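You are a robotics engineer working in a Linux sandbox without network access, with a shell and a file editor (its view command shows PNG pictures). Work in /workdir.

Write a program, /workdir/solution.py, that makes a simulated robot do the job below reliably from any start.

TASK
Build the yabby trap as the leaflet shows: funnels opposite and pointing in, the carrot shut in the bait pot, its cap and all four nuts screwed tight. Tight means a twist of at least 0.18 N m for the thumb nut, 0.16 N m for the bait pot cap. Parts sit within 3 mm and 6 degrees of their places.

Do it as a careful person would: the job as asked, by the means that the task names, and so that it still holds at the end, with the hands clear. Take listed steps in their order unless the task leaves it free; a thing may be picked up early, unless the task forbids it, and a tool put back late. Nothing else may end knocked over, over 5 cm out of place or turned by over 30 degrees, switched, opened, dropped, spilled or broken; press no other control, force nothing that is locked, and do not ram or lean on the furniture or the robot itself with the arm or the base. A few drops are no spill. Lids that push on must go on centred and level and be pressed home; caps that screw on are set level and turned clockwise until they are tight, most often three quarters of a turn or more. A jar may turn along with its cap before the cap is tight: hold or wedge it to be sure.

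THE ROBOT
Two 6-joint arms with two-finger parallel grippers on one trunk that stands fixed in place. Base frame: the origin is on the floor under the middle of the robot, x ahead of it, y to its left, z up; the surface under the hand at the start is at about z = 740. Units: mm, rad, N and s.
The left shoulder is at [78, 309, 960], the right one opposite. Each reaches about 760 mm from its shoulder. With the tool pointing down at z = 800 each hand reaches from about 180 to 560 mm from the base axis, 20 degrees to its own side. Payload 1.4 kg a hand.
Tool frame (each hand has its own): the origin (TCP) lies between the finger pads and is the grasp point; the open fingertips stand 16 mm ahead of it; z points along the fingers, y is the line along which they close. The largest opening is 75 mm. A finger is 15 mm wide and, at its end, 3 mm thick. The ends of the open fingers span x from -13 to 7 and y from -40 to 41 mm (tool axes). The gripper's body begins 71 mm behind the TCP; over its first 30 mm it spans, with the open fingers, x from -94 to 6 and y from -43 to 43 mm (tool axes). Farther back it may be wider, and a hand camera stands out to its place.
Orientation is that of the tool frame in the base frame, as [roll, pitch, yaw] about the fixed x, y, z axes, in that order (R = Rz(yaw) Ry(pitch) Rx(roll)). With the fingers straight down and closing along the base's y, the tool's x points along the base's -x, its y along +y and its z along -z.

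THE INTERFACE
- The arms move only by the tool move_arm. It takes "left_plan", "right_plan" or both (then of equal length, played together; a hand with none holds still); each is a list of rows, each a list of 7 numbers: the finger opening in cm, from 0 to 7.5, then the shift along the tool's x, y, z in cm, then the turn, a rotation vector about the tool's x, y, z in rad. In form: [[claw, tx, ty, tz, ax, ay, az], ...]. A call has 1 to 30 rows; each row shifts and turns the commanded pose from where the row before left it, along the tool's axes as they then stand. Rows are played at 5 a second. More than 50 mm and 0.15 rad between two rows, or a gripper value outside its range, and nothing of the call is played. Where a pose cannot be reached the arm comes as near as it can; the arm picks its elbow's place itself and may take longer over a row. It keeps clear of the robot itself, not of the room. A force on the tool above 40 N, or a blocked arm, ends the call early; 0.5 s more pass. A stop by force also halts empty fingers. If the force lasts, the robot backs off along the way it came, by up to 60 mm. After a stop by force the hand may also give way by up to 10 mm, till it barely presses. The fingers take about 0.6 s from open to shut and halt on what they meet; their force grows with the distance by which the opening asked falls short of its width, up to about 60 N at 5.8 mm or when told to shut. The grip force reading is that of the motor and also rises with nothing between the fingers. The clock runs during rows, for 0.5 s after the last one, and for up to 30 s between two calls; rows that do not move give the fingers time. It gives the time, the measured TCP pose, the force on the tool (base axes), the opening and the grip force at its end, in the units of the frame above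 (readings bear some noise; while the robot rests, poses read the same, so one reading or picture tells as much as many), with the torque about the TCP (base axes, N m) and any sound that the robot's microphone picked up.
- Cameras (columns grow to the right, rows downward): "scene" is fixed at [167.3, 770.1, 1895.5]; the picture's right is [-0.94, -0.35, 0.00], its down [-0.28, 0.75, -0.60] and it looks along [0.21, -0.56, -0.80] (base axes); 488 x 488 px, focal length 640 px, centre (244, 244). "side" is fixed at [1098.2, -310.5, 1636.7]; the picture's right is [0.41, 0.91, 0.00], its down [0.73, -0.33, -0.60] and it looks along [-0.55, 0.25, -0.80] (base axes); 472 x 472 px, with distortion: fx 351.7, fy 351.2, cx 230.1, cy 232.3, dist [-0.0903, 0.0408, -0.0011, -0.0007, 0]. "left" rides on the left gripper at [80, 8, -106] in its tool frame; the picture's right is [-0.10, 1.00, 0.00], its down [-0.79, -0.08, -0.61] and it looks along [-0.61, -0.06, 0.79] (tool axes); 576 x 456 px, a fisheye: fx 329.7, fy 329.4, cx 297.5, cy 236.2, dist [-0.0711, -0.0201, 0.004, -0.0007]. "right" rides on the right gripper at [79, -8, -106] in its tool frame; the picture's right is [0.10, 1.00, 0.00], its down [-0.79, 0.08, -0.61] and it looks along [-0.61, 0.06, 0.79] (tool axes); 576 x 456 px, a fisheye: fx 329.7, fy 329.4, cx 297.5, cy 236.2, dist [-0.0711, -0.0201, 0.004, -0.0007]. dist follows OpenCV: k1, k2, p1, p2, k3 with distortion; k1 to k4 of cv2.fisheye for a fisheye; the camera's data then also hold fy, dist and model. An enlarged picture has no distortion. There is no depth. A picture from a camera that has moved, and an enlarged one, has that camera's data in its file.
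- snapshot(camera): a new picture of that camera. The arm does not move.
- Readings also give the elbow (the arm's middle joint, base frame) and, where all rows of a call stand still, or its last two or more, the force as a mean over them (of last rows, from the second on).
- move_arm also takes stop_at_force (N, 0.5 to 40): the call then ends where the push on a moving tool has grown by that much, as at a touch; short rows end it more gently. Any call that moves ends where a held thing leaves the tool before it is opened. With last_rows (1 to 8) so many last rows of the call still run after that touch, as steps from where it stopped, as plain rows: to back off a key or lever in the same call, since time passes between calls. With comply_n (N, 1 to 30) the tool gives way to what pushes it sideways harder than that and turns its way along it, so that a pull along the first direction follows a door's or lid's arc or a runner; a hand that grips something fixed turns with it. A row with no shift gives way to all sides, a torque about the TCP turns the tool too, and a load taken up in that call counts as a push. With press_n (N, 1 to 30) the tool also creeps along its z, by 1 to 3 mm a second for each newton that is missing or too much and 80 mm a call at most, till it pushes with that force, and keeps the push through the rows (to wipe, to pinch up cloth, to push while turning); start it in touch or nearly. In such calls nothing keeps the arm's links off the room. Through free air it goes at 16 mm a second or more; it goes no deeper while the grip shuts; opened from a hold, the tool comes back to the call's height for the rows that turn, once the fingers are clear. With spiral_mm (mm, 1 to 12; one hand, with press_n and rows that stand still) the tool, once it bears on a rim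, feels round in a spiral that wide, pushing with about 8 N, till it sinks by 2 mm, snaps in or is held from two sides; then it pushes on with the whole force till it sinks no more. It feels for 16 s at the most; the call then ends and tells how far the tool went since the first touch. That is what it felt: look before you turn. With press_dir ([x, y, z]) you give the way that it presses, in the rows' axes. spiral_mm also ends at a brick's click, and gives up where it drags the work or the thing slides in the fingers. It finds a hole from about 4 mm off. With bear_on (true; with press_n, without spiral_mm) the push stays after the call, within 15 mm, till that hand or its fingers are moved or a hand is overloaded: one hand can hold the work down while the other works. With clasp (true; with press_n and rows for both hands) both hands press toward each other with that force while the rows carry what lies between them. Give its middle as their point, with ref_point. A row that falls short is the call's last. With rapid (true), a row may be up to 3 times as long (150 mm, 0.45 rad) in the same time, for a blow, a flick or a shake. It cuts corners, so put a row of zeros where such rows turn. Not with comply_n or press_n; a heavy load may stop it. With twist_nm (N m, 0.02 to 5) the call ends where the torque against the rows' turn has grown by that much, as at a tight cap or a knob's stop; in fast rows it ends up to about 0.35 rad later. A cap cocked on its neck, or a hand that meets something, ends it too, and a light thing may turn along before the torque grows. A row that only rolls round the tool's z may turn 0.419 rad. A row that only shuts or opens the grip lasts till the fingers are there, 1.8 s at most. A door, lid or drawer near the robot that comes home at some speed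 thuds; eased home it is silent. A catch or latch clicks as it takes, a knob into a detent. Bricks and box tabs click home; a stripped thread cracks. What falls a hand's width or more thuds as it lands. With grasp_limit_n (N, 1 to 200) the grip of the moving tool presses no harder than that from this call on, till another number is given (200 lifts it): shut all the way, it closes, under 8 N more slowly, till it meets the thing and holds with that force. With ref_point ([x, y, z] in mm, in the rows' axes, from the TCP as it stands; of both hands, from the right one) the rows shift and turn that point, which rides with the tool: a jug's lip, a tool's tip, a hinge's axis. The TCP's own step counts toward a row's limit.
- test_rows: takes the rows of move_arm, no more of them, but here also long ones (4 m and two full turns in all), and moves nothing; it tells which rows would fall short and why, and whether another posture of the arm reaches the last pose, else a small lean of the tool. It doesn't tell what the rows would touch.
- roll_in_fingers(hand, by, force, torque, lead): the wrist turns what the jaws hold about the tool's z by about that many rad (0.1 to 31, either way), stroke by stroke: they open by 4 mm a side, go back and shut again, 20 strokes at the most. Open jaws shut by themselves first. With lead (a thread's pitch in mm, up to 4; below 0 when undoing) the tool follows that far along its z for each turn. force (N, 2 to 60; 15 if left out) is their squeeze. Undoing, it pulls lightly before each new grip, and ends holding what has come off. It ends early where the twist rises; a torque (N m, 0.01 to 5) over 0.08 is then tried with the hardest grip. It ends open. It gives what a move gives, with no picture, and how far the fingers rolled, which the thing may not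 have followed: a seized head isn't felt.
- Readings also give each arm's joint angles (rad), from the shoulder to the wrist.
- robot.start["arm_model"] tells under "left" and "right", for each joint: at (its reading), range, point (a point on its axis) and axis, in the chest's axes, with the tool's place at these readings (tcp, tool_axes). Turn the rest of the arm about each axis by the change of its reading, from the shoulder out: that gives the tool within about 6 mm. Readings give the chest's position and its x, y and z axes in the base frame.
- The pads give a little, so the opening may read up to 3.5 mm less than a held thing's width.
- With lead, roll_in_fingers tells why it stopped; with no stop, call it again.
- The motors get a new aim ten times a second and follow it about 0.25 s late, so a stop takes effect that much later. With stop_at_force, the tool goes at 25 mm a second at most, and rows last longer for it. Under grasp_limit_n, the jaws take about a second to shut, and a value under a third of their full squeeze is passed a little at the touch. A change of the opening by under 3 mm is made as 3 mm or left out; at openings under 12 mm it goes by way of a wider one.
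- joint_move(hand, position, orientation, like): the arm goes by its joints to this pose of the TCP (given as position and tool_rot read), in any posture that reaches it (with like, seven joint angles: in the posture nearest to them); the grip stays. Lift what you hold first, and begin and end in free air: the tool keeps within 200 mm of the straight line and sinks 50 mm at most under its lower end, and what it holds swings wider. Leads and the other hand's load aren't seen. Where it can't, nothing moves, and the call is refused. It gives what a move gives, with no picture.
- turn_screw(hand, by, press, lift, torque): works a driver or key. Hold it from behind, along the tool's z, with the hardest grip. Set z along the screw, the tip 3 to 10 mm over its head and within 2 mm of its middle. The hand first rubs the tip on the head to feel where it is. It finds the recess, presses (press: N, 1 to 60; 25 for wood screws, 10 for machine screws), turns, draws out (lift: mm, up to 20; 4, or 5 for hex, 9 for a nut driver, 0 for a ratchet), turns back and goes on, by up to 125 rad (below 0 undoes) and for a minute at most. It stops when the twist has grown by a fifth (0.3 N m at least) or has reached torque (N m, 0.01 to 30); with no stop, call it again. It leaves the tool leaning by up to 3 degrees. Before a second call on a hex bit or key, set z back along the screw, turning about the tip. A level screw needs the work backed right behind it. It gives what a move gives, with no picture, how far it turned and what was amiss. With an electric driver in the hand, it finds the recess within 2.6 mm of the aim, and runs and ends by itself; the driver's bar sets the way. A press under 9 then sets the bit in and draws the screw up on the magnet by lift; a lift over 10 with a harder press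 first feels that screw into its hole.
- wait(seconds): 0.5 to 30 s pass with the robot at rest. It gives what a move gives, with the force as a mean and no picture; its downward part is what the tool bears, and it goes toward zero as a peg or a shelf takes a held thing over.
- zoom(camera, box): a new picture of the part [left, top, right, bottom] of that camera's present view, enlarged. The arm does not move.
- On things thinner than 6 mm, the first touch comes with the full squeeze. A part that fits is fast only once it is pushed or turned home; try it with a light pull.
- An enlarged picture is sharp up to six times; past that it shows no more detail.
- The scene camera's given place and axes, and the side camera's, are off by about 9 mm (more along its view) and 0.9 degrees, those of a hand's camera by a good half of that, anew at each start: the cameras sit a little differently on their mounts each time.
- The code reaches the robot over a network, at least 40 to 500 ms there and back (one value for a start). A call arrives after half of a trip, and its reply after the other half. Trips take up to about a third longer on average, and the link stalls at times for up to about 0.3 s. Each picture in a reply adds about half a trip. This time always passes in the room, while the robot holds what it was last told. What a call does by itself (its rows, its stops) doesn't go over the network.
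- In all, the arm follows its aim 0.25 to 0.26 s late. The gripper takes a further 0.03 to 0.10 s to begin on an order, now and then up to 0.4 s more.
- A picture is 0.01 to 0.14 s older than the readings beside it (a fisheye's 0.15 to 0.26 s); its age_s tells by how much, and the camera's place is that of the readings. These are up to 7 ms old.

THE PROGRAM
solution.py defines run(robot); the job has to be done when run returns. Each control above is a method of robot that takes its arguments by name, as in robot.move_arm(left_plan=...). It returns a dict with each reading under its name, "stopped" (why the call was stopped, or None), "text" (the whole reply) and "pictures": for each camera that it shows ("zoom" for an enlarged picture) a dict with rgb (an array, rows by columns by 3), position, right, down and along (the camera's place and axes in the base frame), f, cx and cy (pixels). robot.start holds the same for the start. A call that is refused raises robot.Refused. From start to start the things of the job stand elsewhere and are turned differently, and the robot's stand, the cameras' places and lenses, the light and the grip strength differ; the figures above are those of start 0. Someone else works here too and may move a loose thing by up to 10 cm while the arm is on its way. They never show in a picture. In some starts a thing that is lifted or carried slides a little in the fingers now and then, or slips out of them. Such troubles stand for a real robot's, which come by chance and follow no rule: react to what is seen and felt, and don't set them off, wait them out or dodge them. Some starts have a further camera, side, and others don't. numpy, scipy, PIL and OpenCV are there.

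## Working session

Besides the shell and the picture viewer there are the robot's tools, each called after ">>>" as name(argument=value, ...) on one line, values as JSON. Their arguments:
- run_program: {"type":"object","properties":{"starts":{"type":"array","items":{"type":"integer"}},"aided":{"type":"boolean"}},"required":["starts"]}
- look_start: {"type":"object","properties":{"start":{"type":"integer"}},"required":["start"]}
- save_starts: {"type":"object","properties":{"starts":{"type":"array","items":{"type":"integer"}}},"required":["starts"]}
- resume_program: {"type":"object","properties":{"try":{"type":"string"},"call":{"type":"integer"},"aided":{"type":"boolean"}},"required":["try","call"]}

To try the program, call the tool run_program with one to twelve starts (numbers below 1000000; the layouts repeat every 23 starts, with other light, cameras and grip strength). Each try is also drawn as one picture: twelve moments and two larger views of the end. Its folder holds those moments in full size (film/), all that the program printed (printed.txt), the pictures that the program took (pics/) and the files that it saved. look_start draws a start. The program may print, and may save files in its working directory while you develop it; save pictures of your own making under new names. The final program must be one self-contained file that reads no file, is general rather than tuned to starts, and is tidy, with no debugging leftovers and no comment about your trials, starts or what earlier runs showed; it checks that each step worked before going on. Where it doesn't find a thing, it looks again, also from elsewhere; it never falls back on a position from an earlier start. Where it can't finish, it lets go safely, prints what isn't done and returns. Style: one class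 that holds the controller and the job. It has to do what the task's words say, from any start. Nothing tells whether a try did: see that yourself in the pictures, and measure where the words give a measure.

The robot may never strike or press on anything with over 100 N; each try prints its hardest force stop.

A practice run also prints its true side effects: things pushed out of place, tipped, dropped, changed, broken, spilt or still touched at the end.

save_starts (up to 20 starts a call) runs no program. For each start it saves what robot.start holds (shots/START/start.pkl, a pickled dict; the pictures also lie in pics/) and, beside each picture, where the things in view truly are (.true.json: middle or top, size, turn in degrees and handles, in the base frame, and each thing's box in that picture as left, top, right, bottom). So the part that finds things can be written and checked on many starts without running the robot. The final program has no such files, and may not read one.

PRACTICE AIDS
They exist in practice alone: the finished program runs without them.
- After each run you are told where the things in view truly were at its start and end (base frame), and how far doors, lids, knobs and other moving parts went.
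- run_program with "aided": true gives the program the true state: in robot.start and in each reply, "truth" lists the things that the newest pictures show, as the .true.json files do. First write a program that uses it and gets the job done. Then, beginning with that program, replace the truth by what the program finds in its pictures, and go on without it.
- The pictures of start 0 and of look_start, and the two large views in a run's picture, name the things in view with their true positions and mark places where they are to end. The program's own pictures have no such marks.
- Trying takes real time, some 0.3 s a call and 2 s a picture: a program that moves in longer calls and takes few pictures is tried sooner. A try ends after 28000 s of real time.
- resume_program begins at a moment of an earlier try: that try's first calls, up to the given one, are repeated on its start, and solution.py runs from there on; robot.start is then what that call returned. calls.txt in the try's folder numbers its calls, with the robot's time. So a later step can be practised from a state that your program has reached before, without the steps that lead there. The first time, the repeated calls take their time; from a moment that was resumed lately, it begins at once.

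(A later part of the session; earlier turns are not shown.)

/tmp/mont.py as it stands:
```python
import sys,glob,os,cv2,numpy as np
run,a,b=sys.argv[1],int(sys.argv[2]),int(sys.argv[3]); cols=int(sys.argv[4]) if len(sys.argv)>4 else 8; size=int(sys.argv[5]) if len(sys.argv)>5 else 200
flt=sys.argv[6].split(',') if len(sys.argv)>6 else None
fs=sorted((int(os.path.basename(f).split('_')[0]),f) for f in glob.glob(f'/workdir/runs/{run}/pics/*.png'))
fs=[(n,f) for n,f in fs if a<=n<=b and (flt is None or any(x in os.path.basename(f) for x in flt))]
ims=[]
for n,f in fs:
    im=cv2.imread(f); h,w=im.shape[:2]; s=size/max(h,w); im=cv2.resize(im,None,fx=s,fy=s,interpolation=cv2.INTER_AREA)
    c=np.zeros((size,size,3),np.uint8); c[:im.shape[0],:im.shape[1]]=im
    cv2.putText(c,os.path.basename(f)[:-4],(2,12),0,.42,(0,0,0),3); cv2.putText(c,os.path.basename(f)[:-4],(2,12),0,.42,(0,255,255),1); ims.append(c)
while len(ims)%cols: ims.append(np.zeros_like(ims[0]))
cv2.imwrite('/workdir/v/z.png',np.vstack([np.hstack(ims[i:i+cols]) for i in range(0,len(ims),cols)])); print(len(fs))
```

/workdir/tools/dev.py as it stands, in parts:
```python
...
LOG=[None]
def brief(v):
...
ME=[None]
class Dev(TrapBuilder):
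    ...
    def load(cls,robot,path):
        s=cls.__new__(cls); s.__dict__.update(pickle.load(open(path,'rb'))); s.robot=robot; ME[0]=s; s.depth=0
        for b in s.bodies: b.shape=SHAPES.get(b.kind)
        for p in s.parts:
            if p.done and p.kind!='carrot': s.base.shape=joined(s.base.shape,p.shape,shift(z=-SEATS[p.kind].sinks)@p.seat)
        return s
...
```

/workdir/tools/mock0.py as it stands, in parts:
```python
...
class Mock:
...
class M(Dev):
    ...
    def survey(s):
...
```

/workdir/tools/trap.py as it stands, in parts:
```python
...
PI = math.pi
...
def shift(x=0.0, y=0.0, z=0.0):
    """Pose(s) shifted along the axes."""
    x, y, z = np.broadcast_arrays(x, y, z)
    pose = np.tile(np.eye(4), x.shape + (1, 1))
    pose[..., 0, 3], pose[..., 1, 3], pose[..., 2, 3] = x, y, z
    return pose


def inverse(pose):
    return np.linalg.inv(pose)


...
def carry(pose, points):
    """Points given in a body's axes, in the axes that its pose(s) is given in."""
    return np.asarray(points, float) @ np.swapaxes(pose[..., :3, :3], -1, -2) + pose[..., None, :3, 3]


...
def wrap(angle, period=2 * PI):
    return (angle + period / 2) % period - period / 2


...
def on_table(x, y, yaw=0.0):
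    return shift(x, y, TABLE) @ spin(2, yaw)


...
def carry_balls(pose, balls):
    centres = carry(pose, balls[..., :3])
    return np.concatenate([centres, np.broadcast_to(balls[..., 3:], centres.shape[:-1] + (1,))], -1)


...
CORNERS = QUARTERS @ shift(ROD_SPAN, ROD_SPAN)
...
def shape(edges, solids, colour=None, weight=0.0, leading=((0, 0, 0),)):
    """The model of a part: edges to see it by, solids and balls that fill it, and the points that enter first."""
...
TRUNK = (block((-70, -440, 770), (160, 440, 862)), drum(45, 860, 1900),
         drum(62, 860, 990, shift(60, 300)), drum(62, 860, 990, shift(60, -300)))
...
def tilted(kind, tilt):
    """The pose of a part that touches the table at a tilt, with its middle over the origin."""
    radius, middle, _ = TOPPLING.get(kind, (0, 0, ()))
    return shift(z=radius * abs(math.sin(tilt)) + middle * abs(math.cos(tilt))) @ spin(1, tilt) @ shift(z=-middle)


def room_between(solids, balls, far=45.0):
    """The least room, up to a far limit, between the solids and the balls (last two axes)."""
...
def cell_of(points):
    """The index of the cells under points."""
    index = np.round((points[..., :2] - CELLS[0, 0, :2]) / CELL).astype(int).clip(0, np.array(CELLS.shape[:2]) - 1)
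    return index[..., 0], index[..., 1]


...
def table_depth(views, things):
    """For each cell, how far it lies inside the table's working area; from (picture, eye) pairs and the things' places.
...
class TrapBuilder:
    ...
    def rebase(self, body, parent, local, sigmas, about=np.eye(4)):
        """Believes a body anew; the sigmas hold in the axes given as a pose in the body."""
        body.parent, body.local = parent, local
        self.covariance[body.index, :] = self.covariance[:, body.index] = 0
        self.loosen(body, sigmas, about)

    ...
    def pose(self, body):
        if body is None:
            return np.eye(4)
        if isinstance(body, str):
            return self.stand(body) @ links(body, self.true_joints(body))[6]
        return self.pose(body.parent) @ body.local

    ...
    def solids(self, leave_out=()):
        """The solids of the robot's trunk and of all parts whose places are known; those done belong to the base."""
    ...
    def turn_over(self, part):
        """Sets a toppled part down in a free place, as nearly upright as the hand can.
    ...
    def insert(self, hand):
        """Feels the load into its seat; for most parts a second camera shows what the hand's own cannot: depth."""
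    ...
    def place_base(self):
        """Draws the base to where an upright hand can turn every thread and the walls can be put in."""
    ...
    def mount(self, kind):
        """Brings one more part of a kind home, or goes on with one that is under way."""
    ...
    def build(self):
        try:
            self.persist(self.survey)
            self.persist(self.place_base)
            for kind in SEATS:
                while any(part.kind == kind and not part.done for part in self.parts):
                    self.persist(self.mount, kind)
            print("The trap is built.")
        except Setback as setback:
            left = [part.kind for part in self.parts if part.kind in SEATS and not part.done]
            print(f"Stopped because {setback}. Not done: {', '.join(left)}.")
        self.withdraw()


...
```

```bash
cd /workdir; cat src/d_find.py; cat tools/mock0.py tools/mockall.sh tools/dev.py
```

```text
    # -------------------------------------------------------------- finding the parts

    def missing(self, kind=None):
        return [part for part in self.parts if not part.known and kind in (None, part.kind)
                and part is not self.leaflet]

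    def suppose(self, camera, part, point, yaw, tilt):
        """Believes a part to rest on the table or in the base, with its mark on a camera's line of sight to a point.

        The mark of a part that has toppled is its middle.
        """
        sign, eye = MARKS[part.kind], self.pose(self.cameras[camera])[:3, 3]
        height, posture, sigmas = sign.height, tilted(part.kind, tilt), np.array(sign.sigmas)
        if tilt:
            height, sigmas[2] = TOPPLING[part.kind][1], 0.26
        if self.base.known and np.abs(carry(inverse(self.pose(self.base)), [point])[0, :2]).max() < 127:
            posture, sigmas = shift(z=7) @ posture, sigmas + [0.08, 0.08, 0, 0, 0, 3]
        x, y, _ = eye + (point - eye) * (TABLE + (posture @ shift(z=height))[2, 3] - eye[2]) / (point - eye)[2]
        self.rebase(part, None, on_table(x, y, yaw) @ posture, sigmas, inverse(posture))
        pose = self.relation(self.cameras[camera], part)[0]
        across = np.linalg.svd([inverse(pose)[:3, 3] - [0, 0, height]])[2][1:] @ adjoint(shift(z=-height))[3:]
        self.learn(self.cameras[camera], part, pose, across.T @ across / sign.doubt ** 2)

    def is_new(self, picture, part, point, yaw, tilt):
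        """Whether a part with its mark at a point would be in plain view, and not be one of those known."""
        camera, place = picture["camera"], on_table(*point[:2], yaw) @ tilted(part.kind, tilt)
        eye = self.pose(self.cameras[camera])
        points = carry(inverse(eye), np.vstack([point, carry(place, part.shape.edges[:, 0])]))
        scenery = self.scenery(camera, part, eye)
        shown = in_picture(picture, points) & ~hidden(points, scenery.solids, scenery.balls)
        farthest, apart = 830 if part.kind == "rim" else 750, 0 if tilt or part.strayed and part.kind in ROUND else 18
        return (shown[0] and shown.mean() > 0.6 and min(out_from(hand, place) for hand in SIDE) < farthest
                and room_between(self.solids(), np.c_[[point], 0]) > apart)

    def confirm(self, camera, part, point, yaw, tilt):
        """Tests a guess in an enlarged picture; a part that fits is known from then on."""
        hint, trials = part.local, []
        self.suppose(camera, part, point, yaw, tilt)
        picture = self.close_up(camera, self.outline(part), 3 * MARKS[part.kind].doubt + 8)
        postures = [(yaw, tilt)] if tilt else [(yaw + turn, 0.0) for turn in MARKS[part.kind].yaws]
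        if part.strayed and part.kind in ("carrot", "nut"):
            postures += [(turn, PI / 2) for turn in ALL_ROUND[::2]]
        for posture in postures:
            self.suppose(camera, part, point, *posture)
            fit = self.match(picture, part)
            if part.kind == "rim" and fit is not None and not handle_shows(picture, fit.pose):
                fit = None
            trials.append((proof(fit, part.kind, tilt > 0) - 0.03 * (posture[1] - tilt), posture, fit))
        merit, posture, fit = max(trials, key=lambda trial: trial[:2])
        if merit < MARKS[part.kind].least + 0.04 * (posture[1] - tilt):
            part.local = hint
            return False
        self.suppose(camera, part, point, *posture)
        self.learn(self.cameras[camera], part, fit.seen, fit.information)
        part.known = True
        return True

    def seek_wall(self, picture, wall):
        """Seeks a wall round the place where it fell, by the edges that the other walls do not account for."""
        hint, trials = wall.local, []
        others = [self.match(picture, part) for part in self.parts if part.known and "wall" in part.kind]
        taken = np.vstack([fit.pixels for fit in others if fit is not None] + [(-9, -9)])
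        for along, across, lean in itertools.product((-40, 40), range(-45, 46, 15), (-0.4, -0.2, 0, 0.2, 0.4)):
            guess = hint @ shift(along, across, 16) @ spin(0, lean)
            self.rebase(wall, None, guess, ASKEW)
            fit = self.match(picture, wall)
            if fit is not None:
                new = length(fit.pixels[:, None] - taken).min(1) > 5
                trials.append((fit.agrees @ new - (1 - fit.agrees).sum() - 0.3 * fit.surprise ** 2, guess, fit))
        merit, guess, fit = max(trials, default=(0, hint, None), key=lambda trial: trial[0])
        wall.local = hint
        if merit > 24:
            self.rebase(wall, None, guess, ASKEW)
            self.learn(self.cameras[picture["camera"]], wall, fit.seen, fit.information)
            wall.known = True

    def fill_rack(self):
        """Believes the walls to stand in the rack, the mesh walls first and the funnels facing away from them."""
        for wall, slot in zip([part for part in self.parts if "wall" in part.kind], RACK_SLOTS):
            self.rebase(wall, self.rack, slot, RACKED)
            wall.known = True

    def orient_rack(self):
        """Turns the rack round if the pictures of the survey show the funnels on its other side."""
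        rings = RACK_SLOTS[2:] @ shift(0, 10, WALL_HEIGHT / 2) @ spin(0, PI / 2)
        funnels, shown = carry(rings, np.c_[circle(29), np.zeros(24)]), np.zeros(2)
        for (picture, eye), way in itertools.product(self.views, (0, 1)):
            points = carry(inverse(eye) @ self.pose(self.rack) @ spin(2, way * PI), funnels)
            shown[way] += likeness(sample(picture, picture["rgb"], points), "orange")[in_picture(picture, points)].sum()
        if shown[1] > shown[0]:
            self.rebase(self.rack, None, self.pose(self.rack) @ spin(2, PI), [1e-4, 1e-4, 0.01, 3, 3, 0.05])
            self.fill_rack()

    def find_leaflet(self):
        """Seeks the leaflet, which has to be kept clear of, behind the rack in the pictures of the survey."""
        leaflet, guess, best = self.leaflet, self.pose(self.rack) @ shift(265, -155), 0.62
        spread = np.diag(np.square([0.005, 0.005, 0.15, 70, 70, 5]))
        for picture, eye in self.views:
            if in_picture(picture, carry(inverse(eye) @ guess, leaflet.shape.edges[:, 0])).mean() > 0.7:
                fit = fit_edges(picture, leaflet.shape, inverse(eye) @ guess, spread, OPEN_VIEW)
                if fit is not None and fit.match > best:
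                    leaflet.local, leaflet.known, best = eye @ fit.pose, True, fit.match

    def look(self, camera):
        """Takes a picture, gets the camera's bearings from the base, and tries what may be a missing part."""
        picture = self.picture(camera)
        if self.base.known:
            self.measure(picture, self.base, 0.55)
        for kind in MARKS:
            eye, rates = self.relation(None, self.cameras[camera])
            sure = np.trace(rates[:3] @ self.covariance @ rates[:3].T) < 0.016 ** 2
            if not self.missing(kind) or not (sure or kind == "base"):
                continue
            failures, strayed = 0, self.missing(kind)[0].strayed
            alike = [(self.pose(part) @ part.shape.solids[0][0], part.shape.solids[0][1]) for part in self.parts
                     if part.known and part.kind in (*ROUND, "base") and kind in ROUND]
            for guess in guesses(picture, eye, kind, alike, strayed):
                sought = self.missing(kind)
                if sought and failures < 4 + 2 * strayed and self.is_new(picture, sought[0], *guess):
                    failures += not self.confirm(camera, sought[0], *guess)
            if kind == "rack" and self.rack.known:
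                self.fill_rack()
        for part in self.missing():
            if part.strayed and "wall" in part.kind and camera in SIDE:
                self.seek_wall(picture, part)
        if sure and self.table_depth is None:
            self.views.append((dict(picture, features={}), eye))

    def look_out(self, hand, bearing, pitch):
        """Looks over the table from high up, at a bearing from the shoulder that counts outward."""
        side = SIDE[hand]
        pose = shift(60, 300 * side) @ spin(2, bearing * side) @ shift(130 + 280 * pitch, 0, 990 + 200 * pitch)
        if self.arms[hand].load is None:
            self.arms[hand].claw = 75.0
            if self.travel(hand, pose @ spin(1, -pitch) @ DOWN):
                self.look(hand)

    def look_from_outside(self):
        for camera in sorted(set(self.cameras) - set(SIDE)):
            self.look(camera)

    def search(self, kind=None):
        """Looks, from one place after another, until no part (of a kind) is missing."""
        for camera in sorted(self.cameras, key=lambda camera: camera in SIDE):
            if self.missing(kind):
                self.look(camera)
        for round_ in range(16):
            if not self.missing(kind):
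                return
            hint = self.missing(kind)[0].local
            hands = [hand for hand in SIDE if self.arms[hand].load is None]
            hands.sort(key=lambda hand: out_from(hand, hint))
            if round_ % 4 == 3 or not hands:
                self.look_from_outside()
            elif round_ % 4 < 2 and hint[2, 3]:
                hand = hands[0] if round_ < 8 else hands[-1]
                tools = self.viewpoints(hand, hint[:3, 3], (270, 420))[0]
                self.arms[hand].claw = 75.0
                if any(self.travel(hand, tool) for tool in tools[:4]):
                    self.look(hand)
            else:
                for hand in hands:
                    self.look_out(hand, self.random.uniform(-0.8, 1.2), self.random.uniform(0.2, 0.6))
        if self.missing(kind):
            raise Setback(f"the {self.missing(kind)[0].kind} is nowhere to be seen")

    def recheck(self):
        """Finds the loose parts again that the fixed cameras show to have gone, and rights those that have toppled."""
        pictures = [self.picture(camera) for camera in sorted(set(self.cameras) - set(SIDE))]
        for part in self.parts:
            if part.known and part.parent is None and part.kind in HOLDS:
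                fits = [(self.match(picture, part), picture["camera"]) for picture in pictures]
                fits = [(fit.match, camera) for fit, camera in fits if fit is not None]
                if fits and max(fits)[0] < 0.5 and not any(self.see(camera, part) for _, camera in fits):
                    print(f"Setback: {self.lose(part, 'has been moved')}.")
        self.search()
        for part in self.parts * 4:
            if part.kind in TOPPLING and part.parent is None and self.pose(part)[2, 2] < 0.7:
                self.turn_over(part)

    def calibrate(self, hand):
        """Looks at the base from postures that differ widely, to learn the errors of an arm."""
        joints = self.viewpoints(hand, carry(self.pose(self.base), [(0, 0, 40)])[0], (250, 450))[1]
        visited = [self.true_joints(hand)]
        for _ in range(2 if len(joints) else 0):
            visited.append(joints[np.argmax(length(joints[:, None] - visited).min(1))])
            if self.travel(hand, self.stand(hand) @ links(hand, visited[-1])[6] @ self.arms[hand].tool.local):
                self.look(hand)

    def survey(self):
        """Finds the parts and the table's edge, and calibrates the arms and cameras on the way."""
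        for hand, arm in self.arms.items():
            self.measure(dict(self.lenses[hand], camera=hand), arm.tool)
            self.look_out(hand, 0.0, 0.4)
            self.look_out(hand, 0.7, 0.4)
        self.look_from_outside()
        self.search("base")
        for hand in SIDE:
            self.look_out(hand, -0.7, 0.25)
            self.calibrate(hand)
            self.look_out(hand, 0.3, 0.3)
        self.search()
        self.orient_rack()
        self.find_leaflet()
        things = np.vstack([self.outline(part) for part in self.parts if part is not self.leaflet])
        self.table_depth, self.views = table_depth(self.views, things), []
"""kinematic stand-in: runs the job's planning on the layouts"""
import sys,pickle,json; sys.path.insert(0,'/workdir/tools')
from dev import *
def truth_of(n):
    T=[]
    for c in ('scene','side','left','right'):
        try:
            for t in json.load(open(f'/workdir/shots/{n}/pics/000_{c}.true.json'))['things']:
                if not any(u['name']==t['name'] and u['centre']==t['centre'] for u in T): T.append(t)
        except FileNotFoundError: pass
    return T
class Mock:
    class Refused(Exception): pass
    def __init__(s,n):
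        s.n=n; s.start=pickle.load(open(f'/workdir/shots/{n}/start.pkl','rb'))
        s.start['truth']=truth_of(n); s.r=dict(s.start); s.P={}; s.strokes=0
        for h in SIDE:
            r,p,y=s.r[h+'_tool_rot']; s.P[h]=shift(*s.r[h+'_position'])@spin(2,y)@spin(1,p)@spin(0,r)
        s.mount={h:inverse(s.P[h])@camera_pose(s.start['pictures'][h]) for h in SIDE}; s.r['text']=''
    def rep(s):
        for h in SIDE:
            a=s.P[h]; s.r[h+'_position']=a[:3,3].tolist(); s.r[h+'_tool_rot']=[math.atan2(a[2,1],a[2,2]),-math.asin(a[2,0]),heading(a)]
        s.r['stopped']=None; return dict(s.r)
    def move_arm(s,left_plan=None,right_plan=None,**k):
        for h,pl in (('left',left_plan),('right',right_plan)):
            for r in pl or []:
                m=3 if k.get('rapid') else 1
                assert length(r[1:4])<5*m and length(r[4:])<.15*m and 0<=r[0]<=7.5,r
                s.P[h]=s.P[h]@motion(np.r_[r[4:],np.array(r[1:4])*10]); s.r[h+'_finger_gap']=r[0]*10 or ME[0].arms[h].hold.width; s.r['time']+=.2
        s.r['time']+=.5; r=s.rep()
        if 'twist_nm' in k:
            s.strokes+=1
            if s.strokes%3==0: r['stopped']='the torque grew'
        return r
    def joint_move(s,hand,position,orientation,**k):
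        s.P[hand]=shift(*position)@spin(2,orientation[2])@spin(1,orientation[1])@spin(0,orientation[0]); return s.rep()
    def wait(s,**k): return s.rep()
    def snapshot(s,camera):
        p=dict(s.start['pictures'].get(camera,s.start['pictures']['scene']))
        if camera in SIDE:
            C=s.P[camera]@s.mount[camera]; p.update(position=C[:3,3],right=C[:3,0],down=C[:3,1],along=C[:3,2])
        return dict(pictures={camera:p})
    def zoom(s,camera,box): return dict(pictures=dict(zoom=s.snapshot(camera)['pictures'][camera]))
trap.FRICTION_LAG[:]=0
class M(Dev):
    dump=False; saving=False; jitter=0
    def measure(s,picture,body,least=.45): return True
    def recheck(s): pass
    def track(s,*a): return True
    def stands_twist(s,hand,t): return True
    def height_over_seat(s,part): return 0
    def is_caught(s,hand): return True
    def lower(s,hand,goal): s.slide(hand,s.holding_at(hand,goal))
    def wiggle(s,hand,goal,radius,swing=0,harder=0,turn=0,**k):
        if turn: s.turn(hand,goal,inverse(s.arms[hand].load.local),(0,turn)); return
        s.slide(hand,s.holding_at(hand,shift(z=0 if harder or s.arms[hand].load.kind=='cap' else -8)@goal)); return s.misses(s.arms[hand].load,goal)
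    def holding(s,hand,joints): return np.zeros(6)
    def follow(s,hand,path,*a,**k):
        if not k.get('free',True) and (s.arms[hand].load is None or s.arms[hand].load.seat is None or s.arms[hand].load.kind=='cap'): k['push']=0
        m=np.minimum(np.array(path)-LOWEST,HIGHEST-np.array(path)).min()
        if m<-.02: s.log('LIMIT %.2f'%m); print('  limit %.2f'%m,[f.name for f in traceback.extract_stack()[-7:-1] if f.name!='method'])
        return super().follow(hand,path,*a,**k)
    def survey(s):
        T=s.robot.start['truth']; w=[t for t in T if t['name']=='mesh wall']; f=[t for t in T if t['name']=='funnel wall']
        yaw=np.radians(w[0]['yaw']); w.sort(key=lambda t:-length(np.subtract(t['centre'],f[0]['centre'])))
        s.rebase(s.rack,None,on_table(*w[0]['centre'][:2],yaw)@shift(0,81),np.ones(6)*1e-3); s.rack.known=True; s.fill_rack()
        p=dict(s.robot.start['pictures']['scene']); s.views=[(p,camera_pose(p))]; s.find_leaflet()
        for t in T:
            k=KIND.get(t['name'])
            if k is None or 'wall' in k: continue
            p=s.missing(k)[0]; yaw=np.radians(t['yaw']); yaw=wrap(yaw,PI/2) if k=='base' else yaw
            s.rebase(p,None,on_table(*t['centre'][:2],yaw),np.ones(6)*1e-3); p.known=True
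        x,y=CELLS[...,0],CELLS[...,1]
        trap.bare_table=lambda *a:((np.minimum(np.minimum(x-185,np.minimum(y+(490 if s.robot.n%23 in(3,9) else 590),700-y)),700-x) if s.robot.n%23!=22 else np.minimum(np.minimum((x+y-183)/1.414,(1150-x-y)),970-x+y))>0,x>-999)
        s.table_depth=table_depth([(0,0)]*6,np.vstack([s.outline(p) for p in s.parts if p is not s.leaflet]))
for name in ('set_aside','draw_rim_nearer','haul'):
    def f(s,*a,name=name,**k):
        b=brief(a[0]); r=getattr(Dev,name)(s,*a,**k); print('  ',name,b,'->',brief(s.pose(a[0])),r if r is False else ''); return r
    f.__name__=name; setattr(M,name,f)
if __name__=='__main__':
    for n in sys.argv[1:]:
        os.makedirs('/tmp/mock'+n,exist_ok=True); os.chdir('/tmp/mock'+n); LOG[0]=None
        print('LAYOUT',n); t=time.time(); s=M(Mock(int(n)))
        try: s.build()
        except Exception: traceback.print_exc(file=sys.stdout)
        print('  calls',s.ncall,'sim %.0f cpu %.0f'%(s.reply['time'],time.time()-t),flush=True)
#!/bin/bash
cd /workdir; tools/build.sh; export OMP_NUM_THREADS=1 OPENBLAS_NUM_THREADS=1
python3 tools/mock0.py 0 1 2 3 4 5 6 7 8 9 10 > /tmp/ma.txt 2>&1 &  python3 tools/mock0.py 11 12 13 14 15 16 17 18 19 20 21 22 > /tmp/mb.txt 2>&1; wait
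cat /tmp/ma.txt /tmp/mb.txt | uniq | grep -v "hand_over funnel.*P(200 30\|trap is built\|draw_rim" | sed 's/ 740 y/ y/; s/ t0)//; s/set_aside//; s/ -> P(/>/; s/calls.*//' | tr -s ' \n' ' ' | sed 's/LAYOUT/\n/g'
"""development wrapper: logging, overlays, truth"""
import sys,os,pickle,time,copy,functools,traceback
import trap
trap.cv2.setNumThreads(1)
from trap import *
np.set_printoptions(precision=1,suppress=True,linewidth=220)
KIND={'yabby trap base':'base','corner post':'post','mesh wall':'mesh wall','funnel wall':'funnel wall','carrot chunk':'carrot','top rim':'rim','thumb nut':'nut','bait pot cap':'cap'}
def overlay(picture,fit,s=1):
    im=np.ascontiguousarray(picture['rgb']).copy()
    if s!=1: im=cv2.resize(im,None,fx=s,fy=s,interpolation=cv2.INTER_CUBIC)
    if fit is not None:
        for u,a in zip(fit.pixels,fit.agrees):
            cv2.circle(im,(int((u[0]+.5)*s*8-4),int((u[1]+.5)*s*8-4)),10,(0,255,0) if a>.4 else (255,0,255),-1,cv2.LINE_AA,3)
    return im
_fit=trap.fit_edges
LAST={}
def logged_fit(picture,model,expected,spread,scenery):
    t=time.process_time(); fit=_fit(picture,model,expected,spread,scenery); LAST.update(fit=fit,expected=expected,spread=spread,scenery=scenery,t=time.process_time()-t); return fit
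trap.fit_edges=logged_fit
LOG=[None]
def brief(v):
    if isinstance(v,Body): return v.kind+'@%d,%d'%tuple(ME[0].pose(v)[:2,3])
    if isinstance(v,np.ndarray):
        if v.shape==(4,4): return 'P(%.0f %.0f %.0f y%.0f t%.0f)'%(*v[:3,3],np.degrees(heading(v)),np.degrees(np.arccos(min(1,abs(v[2,2])))))
        return str(v.ravel()) if v.size<=12 else 'A%s'%(v.shape,)
    if isinstance(v,SimpleNamespace):
        if hasattr(v,'grasp'): return 'choice(%s tilt %.0f at %s goal %s cost %.2f)'%(v.hand,np.degrees(np.arccos(-v.grasp[2,2])),v.grasp[:3,3],brief(getattr(v,'goal',None)),getattr(v,'cost',0))
        return 'ns'
    if isinstance(v,(list,tuple)): return '['+' '.join(map(brief,v))+']'
    if isinstance(v,float): return '%.2f'%v
    if callable(v): return v.__name__
    return str(v)
ME=[None]
class Dev(TrapBuilder):
    drop_in=None; nfit=0; ncall=0; dump=True; depth=0; saving=True; check=True
    def __init__(s,robot):
        ME[0]=s; super().__init__(robot)
    def log(s,*a):
        if LOG[0] is None: LOG[0]=open('log.txt','w',buffering=1)
        print('%4d %4.0f'%(s.ncall,s.reply['time']),' '*s.depth,*a,file=LOG[0])
    def call(s,control,**k):
        s.ncall+=1; key=[n for n in k if n.endswith('_plan') and s.arms[n[:-5]].load is not None]
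        if s.drop_in is not None and key and len(k[key[0]])>s.drop_in:
            h=key[0][:-5]; rows=(k[key[0]]+[[0]*7]*3)[:s.drop_in+3]
            rows=[[min(7.5,s.arms[h].gap/10+1.2) if i>=s.drop_in else row[0],*row[1:]] for i,row in enumerate(rows)]
            super().call(control,**{key[0]:rows+[[rows[-1][0]]+[0]*6]*2}); s.ncall+=1
            super().call(control,**{key[0]:[[0]*7]*2}); s.drop_in=None; r='INJECTED the held thing left the tool'
        else:
            if s.drop_in is not None and key: s.drop_in-=len(k[key[0]])
            r=super().call(control,**k)
        if r: s.log('STOPPED',control,r)
        extra=[l for l in s.reply['text'].split('\n') if l and not l.startswith(('left','right','chest','time'))]
        extra=[l for l in extra if not l.startswith(('stops so far','stopped in'))]+[l for l in s.reply['text'].split('\n') if 'reach' in l and l not in extra]
        if extra: s.log('TEXT',*extra)
        return r
    def picture(s,camera,box=None):
        s.ncall+=1; p=super().picture(camera,box); p['n']=s.ncall; return p
    def match(s,picture,body):
        fit=super().match(picture,body); s.nfit+=1
        txt='none' if fit is None else 'match %.2f level %.2f n %d surprise %.1f stout %.1f move %s'%(fit.match,fit.level_match,fit.points,fit.surprise,0,twist(inverse(LAST['expected'])@fit.pose)*[57.3,57.3,57.3,1,1,1])
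        s.log('fit %d %s %s %s%s'%(s.nfit,picture['camera'],body.kind,txt,' LOW' if fit is not None and (fit.match<.45 or fit.surprise>6) else ''))
        if s.dump:
            os.makedirs('fits',exist_ok=True); h=picture['camera']; n=picture.get('n',0)
            if not os.path.exists('fits/p%d%s.pkl'%(n,h)):
                pic={k:v for k,v in picture.items() if k not in('features','rgb')}; pic['jpg']=cv2.imencode('.jpg',np.ascontiguousarray(picture['rgb']),[1,93,cv2.IMWRITE_JPEG_SAMPLING_FACTOR,cv2.IMWRITE_JPEG_SAMPLING_FACTOR_444])[1]
                pickle.dump(pic,open('fits/p%d%s.pkl'%(n,h),'wb'))
            pickle.dump(dict(pic='p%d%s'%(n,h),kind=body.kind,built=[(p.kind,p.seat) for p in s.parts if p.done],camera=s.pose(s.cameras[h]),world=s.pose(body),**LAST),open('fits/%d.pkl'%s.nfit,'wb'))
        return fit
    def show(s,h,tag=''):
        a=s.arms[h]; r=s.reply
        s.log(tag,h[0],'tcp',s.tool(h)[:3,3],'lag',np.round((a.aim-a.joints)*1000).astype(int),'F',r[h+'_force'],'T',r[h+'_ft_torque'],'gap',r[h+'_finger_gap'],r[h+'_grip_force'])
    def follow(s,hand,path,*a,**k):
        r=super().follow(hand,path,*a,**k)
        if not k.get('free',True): s.show(hand,'pushed miss %s'%(links(hand,s.true_joints(hand))[6]-links(hand,np.array(path)[-1])[6])[:3,3])
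        return r
    def grip(s,hand,claw,*a,**k):
        r=super().grip(hand,claw,*a,**k); s.show(hand,'grip %.0f'%claw); return r
    def survey(s):
        if s.table_depth is None: super().survey()
    def persist(s,step,*a):
        r=super().persist(step,*a)
        if s.saving: s.save('s%d'%s.ncall)
        return r
    def state(s):
        for h,a in s.arms.items(): s.log(h,'root',twist(shift(-60,-300*SIDE[h],-960)@s.pose(a.root))*[1e3,1e3,1e3,1,1,1],'off',a.errors[0]*1000,'flex',a.errors[2]*1000,'back',a.errors[3]*1000,'sag',a.sag*1000,'tool',twist(a.tool.local)*[1e3,1e3,1e3,1,1,1],'mount',twist(inverse(a.mount)@s.cameras[h].local)*[1e3,1e3,1e3,1,1,1])
    def beliefs(s):
        out=[]
        for p in s.parts:
            e=p.shape.edges[:,:2].reshape(-1,3); c=carry(s.pose(p),[(e.min(0)+e.max(0))/2])[0]
            out.append((p.kind,p.known,c.tolist(),float(np.degrees(heading(s.pose(p))))))
        return out
    def save(s,name='state'):
        d={k:v for k,v in s.__dict__.items() if k not in('robot',)}; d['reply']={k:v for k,v in s.reply.items() if k!='pictures'}
        d['lenses']={c:{k:v for k,v in p.items() if k!='features'} for c,p in s.lenses.items()}; d['beliefs_']=s.beliefs()
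        pickle.dump(d,open(name+'.pkl','wb')); s.log('SAVED',name); s.state()
    @classmethod
    def load(cls,robot,path):
        s=cls.__new__(cls); s.__dict__.update(pickle.load(open(path,'rb'))); s.robot=robot; ME[0]=s; s.depth=0
        for b in s.bodies: b.shape=SHAPES.get(b.kind)
        for p in s.parts:
            if p.done and p.kind!='carrot': s.base.shape=joined(s.base.shape,p.shape,shift(z=-SEATS[p.kind].sinks)@p.seat)
        return s
def wrap_method(name):
    def method(s,*a,**k):
        s.log('>',name,*map(brief,a),*['%s=%s'%(n,brief(v)) for n,v in k.items()]); s.depth+=1; t=time.process_time()
        try: r=getattr(super(Dev,s),name)(*a,**k)
        except Setback as e:
            s.depth-=1; s.log('<',name,'SETBACK',e); raise
        s.depth-=1; t=time.process_time()-t
        if r is not None or t>3: s.log('<',name,brief(r),'cpu %.0f'%t if t>3 else '')
        return r
    method.__name__=name; setattr(Dev,name,method)
for name in 'look look_out search confirm calibrate rest go view take release put_down set_aside plan_haul haul hand_over wiggle aim_at lower insert stands_twist screw height_over_seat place_base draw_rim_nearer fetch mount recover put_away recheck lose tap_in is_caught has_entered thread_on rock_in turn_over press_again seek_wall'.split():
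    if hasattr(TrapBuilder,name): wrap_method(name)
def load_fit(run,n):
    d=pickle.load(open(f'{run}/fits/{n}.pkl','rb'))
    if isinstance(d['pic'],str): d['pic']=pickle.load(open(f"{run}/fits/{d['pic']}.pkl",'rb'))
    d['pic']['rgb']=cv2.imdecode(d['pic']['jpg'],1); return d
```

```bash
cd /workdir; python3 /tmp/mont.py 055_start393 190 231 6 260
```

```text
23
```

View /workdir/v/z.png

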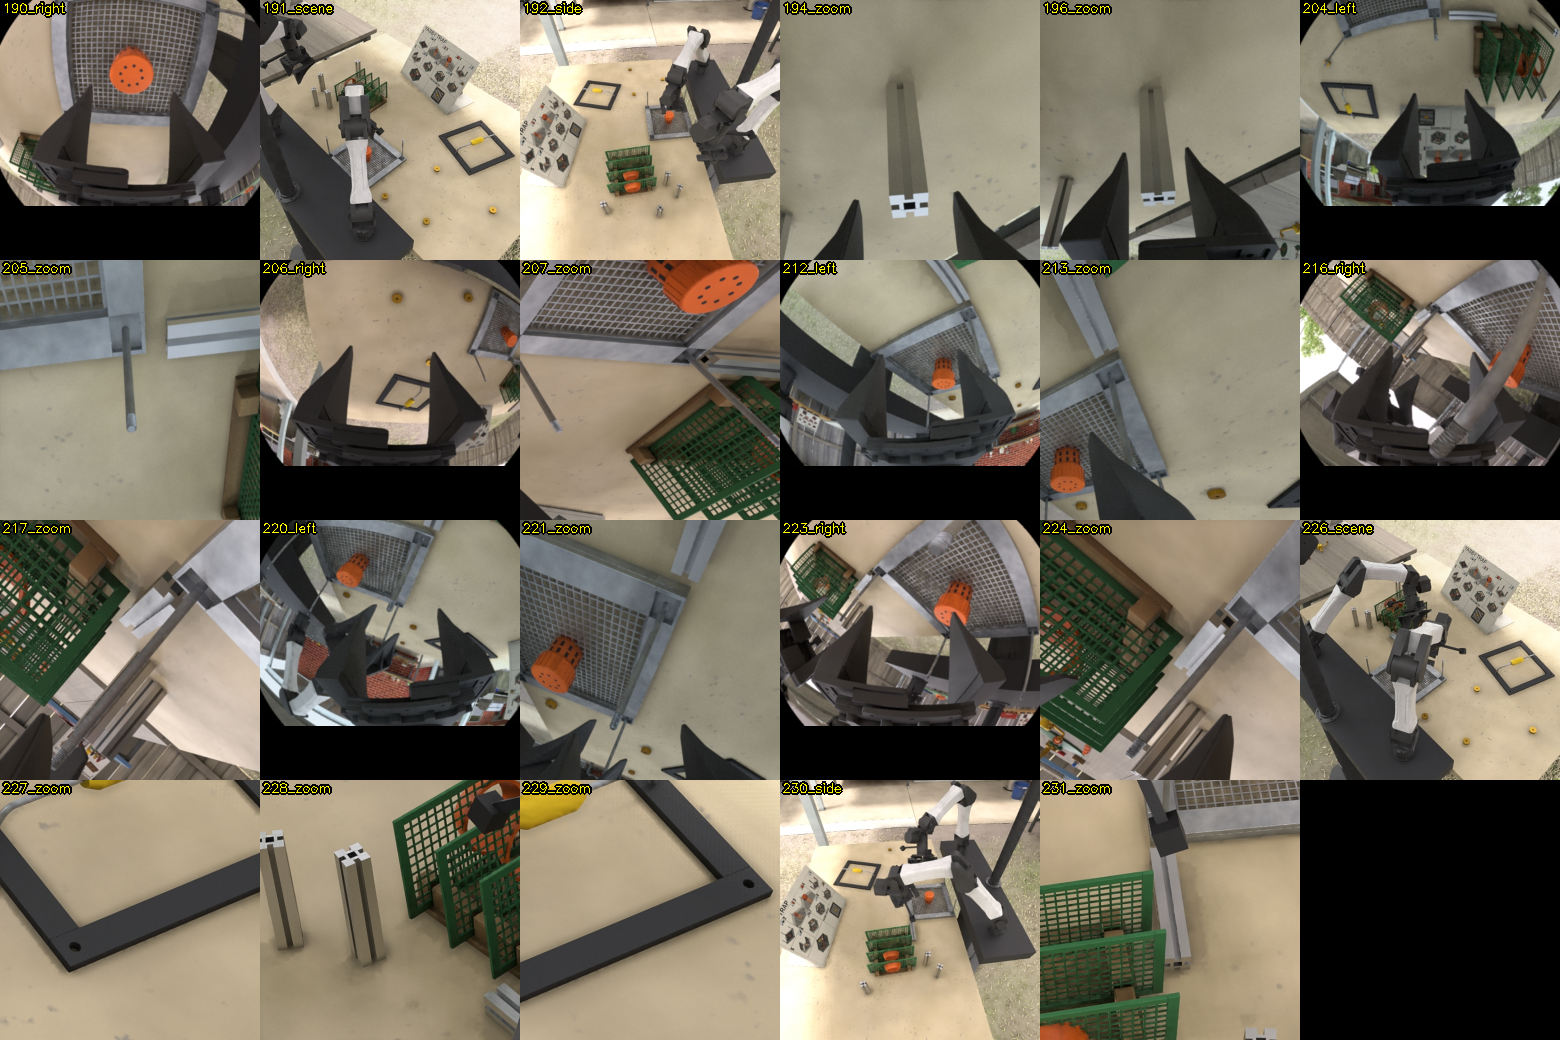

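```bash
cd /workdir; for r in 047 048 049 050 051 052 053 054 055; do for d in runs/${r}_start*; do [ -f $d/printed.txt ] && echo "$(basename $d): $(grep -h 'slipped\|Stopped\|built' $d/printed.txt | sed 's/Setback: the //; s/ slipped out of the fingers./-slip/; s/Not done.*//; s/The trap is built./OK/' | tr '\n' ' ')"; done; done | grep -v ": OK $"; ls runs | sed 's/_.*//' | uniq -c | tail -22
```

```text
047_start341: 
048_start341: 
050_start352: Stopped because the nut is nowhere to be seen.  
050_start353: nut-slip OK 
052_start360: Stopped because the nut is out of reach for turning.  
052_start364: nut-slip Stopped because the nut is nowhere to be seen.  
052_start368: rim-slip OK 
052_start373: funnel wall-slip nut-slip Stopped because the nut is not where it was.  
052_start374: nut-slip Stopped because the fingers missed the nut.  
053_start361: 
053_start364: 
053_start370: 
053_start372: 
053_start373: found tilt 180; hub 0.02; hub 0.04; hub 0.05; nut-slip 
053_start374: found tilt 180; nut-slip 
054_start381: nut-slip OK 
055_start387: nut-slip nut-slip OK 
055_start390: nut-slip OK 
055_start393: post-slip Stopped because the post has toppled where it cannot be righted.  
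      8 034
      8 035
      1 036
      1 037
      1 038
     12 039
      1 040
     12 041
      8 042
     12 043
      1 044
      1 045
      1 046
      1 047
      1 048
      1 049
     12 050
      1 051
     12 052
      6 053
     12 054
     12 055
```

```bash
cd /workdir; cat runs/*/printed.txt | grep "slipped" | sort | uniq -c; for d in runs/0[3-5]*_start*; do grep -q "slipped" $d/printed.txt 2>/dev/null && echo "$(basename $d): $(grep -h 'slipped\|Stopped\|built' $d/printed.txt | sed 's/Setback: the //; s/ slipped out of the fingers./-slip/; s/Not done.*//; s/The trap is built./OK/' | tr '\n' ' ')"; done
```

```text
      2 Setback: the funnel wall slipped out of the fingers.
     13 Setback: the nut slipped out of the fingers.
      1 Setback: the post slipped out of the fingers.
      2 Setback: the rim slipped out of the fingers.
      1 found tilt 180; Setback: the nut slipped out of the fingers.
      1 found tilt 180; hub 0.02; hub 0.04; hub 0.05; Setback: the nut slipped out of the fingers.
034_start304: nut-slip Stopped because the nut is nowhere to be seen.  
035_start309: nut-slip Stopped because the post stands 6 mm too high.  
035_start313: rim-slip nut-slip OK 
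041_start328: funnel wall-slip Stopped because the funnel wall is nowhere to be seen.  
041_start345: nut-slip OK 
043_start336: nut-slip OK 
050_start353: nut-slip OK 
052_start364: nut-slip Stopped because the nut is nowhere to be seen.  
052_start368: rim-slip OK 
052_start373: funnel wall-slip nut-slip Stopped because the nut is not where it was.  
052_start374: nut-slip Stopped because the fingers missed the nut.  
053_start373: found tilt 180; hub 0.02; hub 0.04; hub 0.05; nut-slip 
053_start374: found tilt 180; nut-slip 
054_start381: nut-slip OK 
055_start387: nut-slip nut-slip OK 
055_start390: nut-slip OK 
055_start393: post-slip Stopped because the post has toppled where it cannot be righted.  
```

```bash
cd /workdir; cat tools/build.sh; cat tools/full.py; cat > /tmp/mp0.py <<'E'
import sys; sys.path.insert(0,'/workdir/tools')
from mock0 import *
for n in map(int,sys.argv[1:]):
    os.makedirs('/tmp/mockp%d'%n,exist_ok=True); os.chdir('/tmp/mockp%d'%n); LOG[0]=None
    s=M(Mock(n)); s.survey(); s.place_base(); s.mount('carrot'); s.mount('cap')
    print(n,[brief(p) for p in s.parts])
    s.robot.start['pictures']={k:{a:b for a,b in v.items() if a!='features'} for k,v in s.robot.start['pictures'].items()}
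    pickle.dump(s,open('/tmp/mockp%d.pkl'%n,'wb'))
E
tools/build.sh; export OMP_NUM_THREADS=1 OPENBLAS_NUM_THREADS=1; (python3 /tmp/mp0.py 2 5 & python3 /tmp/mp0.py 0 19; wait) 2>&1 | tail -30; cat > /tmp/mp1.py <<'E'
import sys; sys.path.insert(0,'/workdir/tools')
from mock0 import *
import io
n=int(sys.argv[1]); os.chdir('/tmp/mockp%d'%n); LOG[0]=None; rng=np.random.default_rng(n); ok=0; N=int(sys.argv[2])
only=list(map(int,sys.argv[3:]))
for trial in range(N):
    s=pickle.load(open('/tmp/mockp%d.pkl'%n,'rb')); ME[0]=s; posts=[p for p in s.parts if p.kind=='post']; post=posts[trial%4]; B=s.pose(s.base)
    a=s.pose(post)[:2,3]
    while True:
        b=(B@CORNERS[rng.integers(4)])[:2,3]; t=rng.uniform(-.2,1.3); t=min(max(t,0),1)
        x,y=a+(b-a)*t+rng.normal(0,55,2); yaw=rng.uniform(-PI,PI)
        if n==2 and trial==0:
            rk=s.pose(s.rack); x,y,yaw=rk[0,3]-117,rk[1,3]-112,PI/2
        P=on_table(x,y,yaw)@tilted('post',PI/2); loc=np.abs(carry(inverse(B)@P,[(0,0,0),(0,0,112)])[:,:2]).max()
        if loc<88: P=shift(z=6.5)@P
        r=room_between(s.solids([post])[len(TRUNK):],carry_balls(P,post.shape.balls),200)
        if r>0 and s.table_depth[cell_of(np.array([x,y,0]))]>5 or n==2 and trial==0: break
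    if only and trial not in only: continue
    s.rebase(post,None,P,np.ones(6)*1e-3); post.strayed=True; steps=[]; t=time.process_time()
    try:
        with contextlib.redirect_stdout(io.StringIO()):
            for k in range(4):
                if s.pose(post)[2,2]<.7: s.turn_over(post); steps.append('%d,%d t%d'%(*s.pose(post)[:2,3],np.degrees(np.arccos(s.pose(post)[2,2]))))
        res='OK' if s.pose(post)[2,2]>.7 else 'STILL'; ok+=res=='OK'
    except Setback as e: res='SETBACK %s'%str(e)[:22]
    print(trial,'%d,%d gap %.0f yaw %.0f'%(x,y,r,np.degrees(wrap(yaw,PI))),'IN' if loc<88 else '',steps,res,'cpu %.0f'%(time.process_time()-t),flush=True)
print('ok',ok,'of',N)
E
(timeout 280 python3 /tmp/mp1.py 2 24 > /tmp/p2.txt 2>&1 & timeout 280 python3 /tmp/mp1.py 19 24 > /tmp/p19.txt 2>&1; wait); cat /tmp/p2.txt /tmp/p19.txt
```

```text
#!/bin/bash
cd /workdir/src; cat [a-z]_*.py > /workdir/tools/trap.tmp && mv /workdir/tools/trap.tmp /workdir/tools/trap.py
import sys; sys.path.insert(0,'/workdir/tools')
from dev import *
def run(robot):
    s=Dev(robot); s.build(); print(s.ncall, 'calls', round(s.reply['time']), 's; cpu', round(time.process_time()))
   set_aside nut@361,4 -> P(320 220 740 y-110 t0) 
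   haul base@588,-44 -> P(325 -18 740 y0 t0) 
0 ['base@324,-18', 'rack@544,216', 'leaflet@777,17', 'rim@716,-431', 'cap@324,-18', 'carrot@324,-18', 'nut@566,-226', 'nut@497,-278', 'nut@319,220', 'nut@508,-442', 'post@363,331', 'post@613,405', 'post@481,392', 'post@535,365', 'mesh wall@549,137', 'mesh wall@546,191', 'funnel wall@542,245', 'funnel wall@538,299']
   set_aside cap@497,-134 -> P(400 -240 740 y7 t0) 
   haul base@301,7 -> P(325 -6 740 y-0 t0) 
19 ['base@324,-5', 'rack@553,223', 'leaflet@738,139', 'rim@767,-253', 'cap@324,-5', 'carrot@324,-5', 'nut@344,-422', 'nut@302,-204', 'nut@543,-369', 'nut@521,-574', 'post@362,451', 'post@420,386', 'post@465,511', 'post@354,334', 'mesh wall@555,144', 'mesh wall@554,198', 'funnel wall@552,252', 'funnel wall@550,306']
   set_aside nut@368,-115 -> P(380 -400 740 y61 t0) 
   haul base@610,52 -> P(325 6 740 y0 t0) 
2 ['base@324,5', 'rack@550,317', 'leaflet@842,150', 'rim@740,-278', 'cap@324,5', 'carrot@324,5', 'nut@504,-247', 'nut@379,-399', 'nut@248,-197', 'nut@517,-525', 'post@351,443', 'post@391,382', 'post@443,519', 'post@661,483', 'mesh wall@555,238', 'mesh wall@552,292', 'funnel wall@548,346', 'funnel wall@544,400']
   set_aside nut@354,-55 -> P(420 -240 740 y-68 t0) 
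   set_aside nut@420,-136 -> P(400 -340 740 y-9 t0) 
   haul base@602,49 -> P(325 -0 740 y0 t0) 
5 ['base@324,0', 'rack@483,318', 'leaflet@886,65', 'rim@632,-261', 'cap@324,0', 'carrot@324,0', 'nut@419,-240', 'nut@275,-283', 'nut@328,-266', 'nut@399,-339', 'post@605,546', 'post@452,489', 'post@675,458', 'post@665,374', 'mesh wall@484,239', 'mesh wall@484,293', 'funnel wall@483,347', 'funnel wall@482,401']
0 433,205 gap 6 yaw -90  [] SETBACK the post has toppled w cpu 1
1 403,194 gap 10 yaw 61  ['339,239 t0'] OK cpu 1
2 337,277 gap 47 yaw 66  ['319,259 t0'] OK cpu 1
3 671,463 gap 44 yaw -39  ['339,280 t0'] OK cpu 0
4 268,489 gap 91 yaw -42  ['299,459 t0'] OK cpu 0
5 409,346 gap 4 yaw 37  ['339,320 t0'] OK cpu 1
6 478,460 gap 13 yaw -18  ['339,559 t0'] OK cpu 1
7 539,89 gap 32 yaw -13  [] SETBACK the post has toppled w cpu 0
8 486,-111 gap 10 yaw -73  ['399,-259 t0'] OK cpu 1
9 341,392 gap 27 yaw -7  [] SETBACK the post has toppled w cpu 1
10 310,260 gap 72 yaw 76  ['319,300 t0'] OK cpu 1
11 248,253 gap 91 yaw 23  ['359,239 t0'] OK cpu 1
12 293,496 gap 102 yaw 61  ['259,440 t0'] OK cpu 0
13 399,237 gap 32 yaw -63  ['339,259 t0'] OK cpu 1
14 407,-173 gap 13 yaw 38  ['359,-239 t0'] OK cpu 1
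15 688,431 gap 20 yaw 74  [] SETBACK the post has toppled w cpu 0
16 301,195 gap 42 yaw -12  ['351,314 t90', '299,299 t0'] OK cpu 1
17 342,355 gap 33 yaw 46  ['319,300 t0'] OK cpu 1
18 209,224 gap 78 yaw 6  ['319,259 t0'] OK cpu 1
19 352,212 gap 24 yaw 85  ['359,239 t0'] OK cpu 1
20 413,487 gap 17 yaw -61  [] SETBACK the post has toppled w cpu 1
21 386,169 gap 5 yaw 27  [] SETBACK the post has toppled w cpu 1
22 375,197 gap 17 yaw -52  ['339,280 t0'] OK cpu 1
23 590,502 gap 21 yaw -72  [] SETBACK the post has toppled w cpu 0
ok 17 of 24
0 172,-51 gap 10 yaw -86  [] SETBACK the post has toppled w cpu 1
1 409,320 gap 19 yaw 40  ['439,400 t0'] OK cpu 1
2 398,469 gap 1 yaw 64  ['299,539 t0'] OK cpu 1
3 226,361 gap 100 yaw 1  ['259,499 t0'] OK cpu 1
4 431,436 gap 7 yaw 37  [] SETBACK the post has toppled w cpu 1
5 440,446 gap 12 yaw -20  ['279,579 t0'] OK cpu 1
6 397,563 gap 50 yaw 68  ['288,581 t90', '279,579 t0'] OK cpu 1
7 314,389 gap 16 yaw 78  ['259,440 t0'] OK cpu 1
8 481,-20 gap 15 yaw 86  ['364,-256 t90', '419,-239 t0'] OK cpu 2
9 317,177 gap 42 yaw -3  ['296,184 t90', '299,239 t0'] OK cpu 2
10 347,288 gap 13 yaw 31  [] SETBACK the post has toppled w cpu 1
11 392,293 gap 29 yaw 85  ['339,320 t0'] OK cpu 1
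12 427,415 gap 8 yaw -9  ['359,499 t0'] OK cpu 1
13 470,443 gap 41 yaw 1  ['340,503 t90', '319,559 t0'] OK cpu 2
14 519,546 gap 122 yaw -2  ['339,559 t0'] OK cpu 1
15 331,373 gap 20 yaw -87  ['299,360 t0'] OK cpu 1
16 263,326 gap 53 yaw 66  ['319,239 t0'] OK cpu 1
17 225,163 gap 26 yaw -6  ['299,219 t0'] OK cpu 1
18 444,486 gap 35 yaw 82  ['339,559 t0'] OK cpu 1
19 299,259 gap 82 yaw -83  ['339,299 t0'] OK cpu 1
20 190,208 gap 35 yaw 77  [] SETBACK the post has toppled w cpu 1
21 496,387 gap 19 yaw -38  ['319,239 t0'] OK cpu 1
22 491,-93 gap 2 yaw 55  [] SETBACK the post has toppled w cpu 1
23 337,342 gap 45 yaw -89  ['339,279 t0'] OK cpu 1
ok 19 of 24
```

```bash
cd /workdir; export OMP_NUM_THREADS=1 OPENBLAS_NUM_THREADS=1; sed -e 's/^only=.*/only=list(map(int,sys.argv[3:])); exec(os.environ.get("V",""))/' /tmp/mp1.py > /tmp/mp2.py
t(){ echo "== $1"; (V="$1" python3 /tmp/mp2.py 2 24 0 7 9 15 20 21 23 > /tmp/p2.txt 2>&1 & V="$1" python3 /tmp/mp2.py 19 24 0 4 10 20 22 > /tmp/p19.txt 2>&1; wait); cat /tmp/p2.txt /tmp/p19.txt | grep -v SETB; }
t 'RIGHTING["post"].append(hold(grasps([(0,z,3) for z in (60,82,104)],BOTH_WAYS,ANY_TILT[::2]),22,38,35))'
t 'RIGHTING["post"].append(by_the_tips(hold(grasps([(0,z,3) for z in (60,82,104)],BOTH_WAYS,ANY_TILT[::2]),22,38,35)))'
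t 'RIGHTING["post"].append(hold(grasps([(x,z,3) for x in (-5,5) for z in (60,82,104)],np.add.outer(BOTH_WAYS,[0,-.3,.3]).ravel(),ANY_TILT[::4]),22,38,35))'
```

```text
== RIGHTING["post"].append(hold(grasps([(0,z,3) for z in (60,82,104)],BOTH_WAYS,ANY_TILT[::2]),22,38,35))
20 413,487 gap 17 yaw -61  ['319,519 t0'] OK cpu 2
21 386,169 gap 5 yaw 27  ['339,260 t0'] OK cpu 3
ok 2 of 24
22 491,-93 gap 2 yaw 55  ['485,-292 t90', '439,-259 t0'] OK cpu 3
ok 1 of 24
== RIGHTING["post"].append(by_the_tips(hold(grasps([(0,z,3) for z in (60,82,104)],BOTH_WAYS,ANY_TILT[::2]),22,38,35)))
20 413,487 gap 17 yaw -61  ['339,479 t0'] OK cpu 2
21 386,169 gap 5 yaw 27  ['339,280 t0'] OK cpu 3
ok 2 of 24
22 491,-93 gap 2 yaw 55  ['485,-292 t90', '439,-259 t0'] OK cpu 2
ok 1 of 24
== RIGHTING["post"].append(hold(grasps([(x,z,3) for x in (-5,5) for z in (60,82,104)],np.add.outer(BOTH_WAYS,[0,-.3,.3]).ravel(),ANY_TILT[::4]),22,38,35))
0 433,205 gap 6 yaw -90  ['319,259 t0'] OK cpu 3
7 539,89 gap 32 yaw -13  ['339,279 t0'] OK cpu 2
9 341,392 gap 27 yaw -7  ['299,339 t0'] OK cpu 2
20 413,487 gap 17 yaw -61  ['339,479 t0'] OK cpu 2
21 386,169 gap 5 yaw 27  ['339,260 t0'] OK cpu 3
23 590,502 gap 21 yaw -72  ['319,299 t0'] OK cpu 2
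ok 6 of 24
4 431,436 gap 7 yaw 37  ['326,524 t90', '339,539 t0'] OK cpu 3
10 347,288 gap 13 yaw 31  ['279,239 t0'] OK cpu 2
22 491,-93 gap 2 yaw 55  ['439,-259 t0'] OK cpu 1
ok 3 of 24
```

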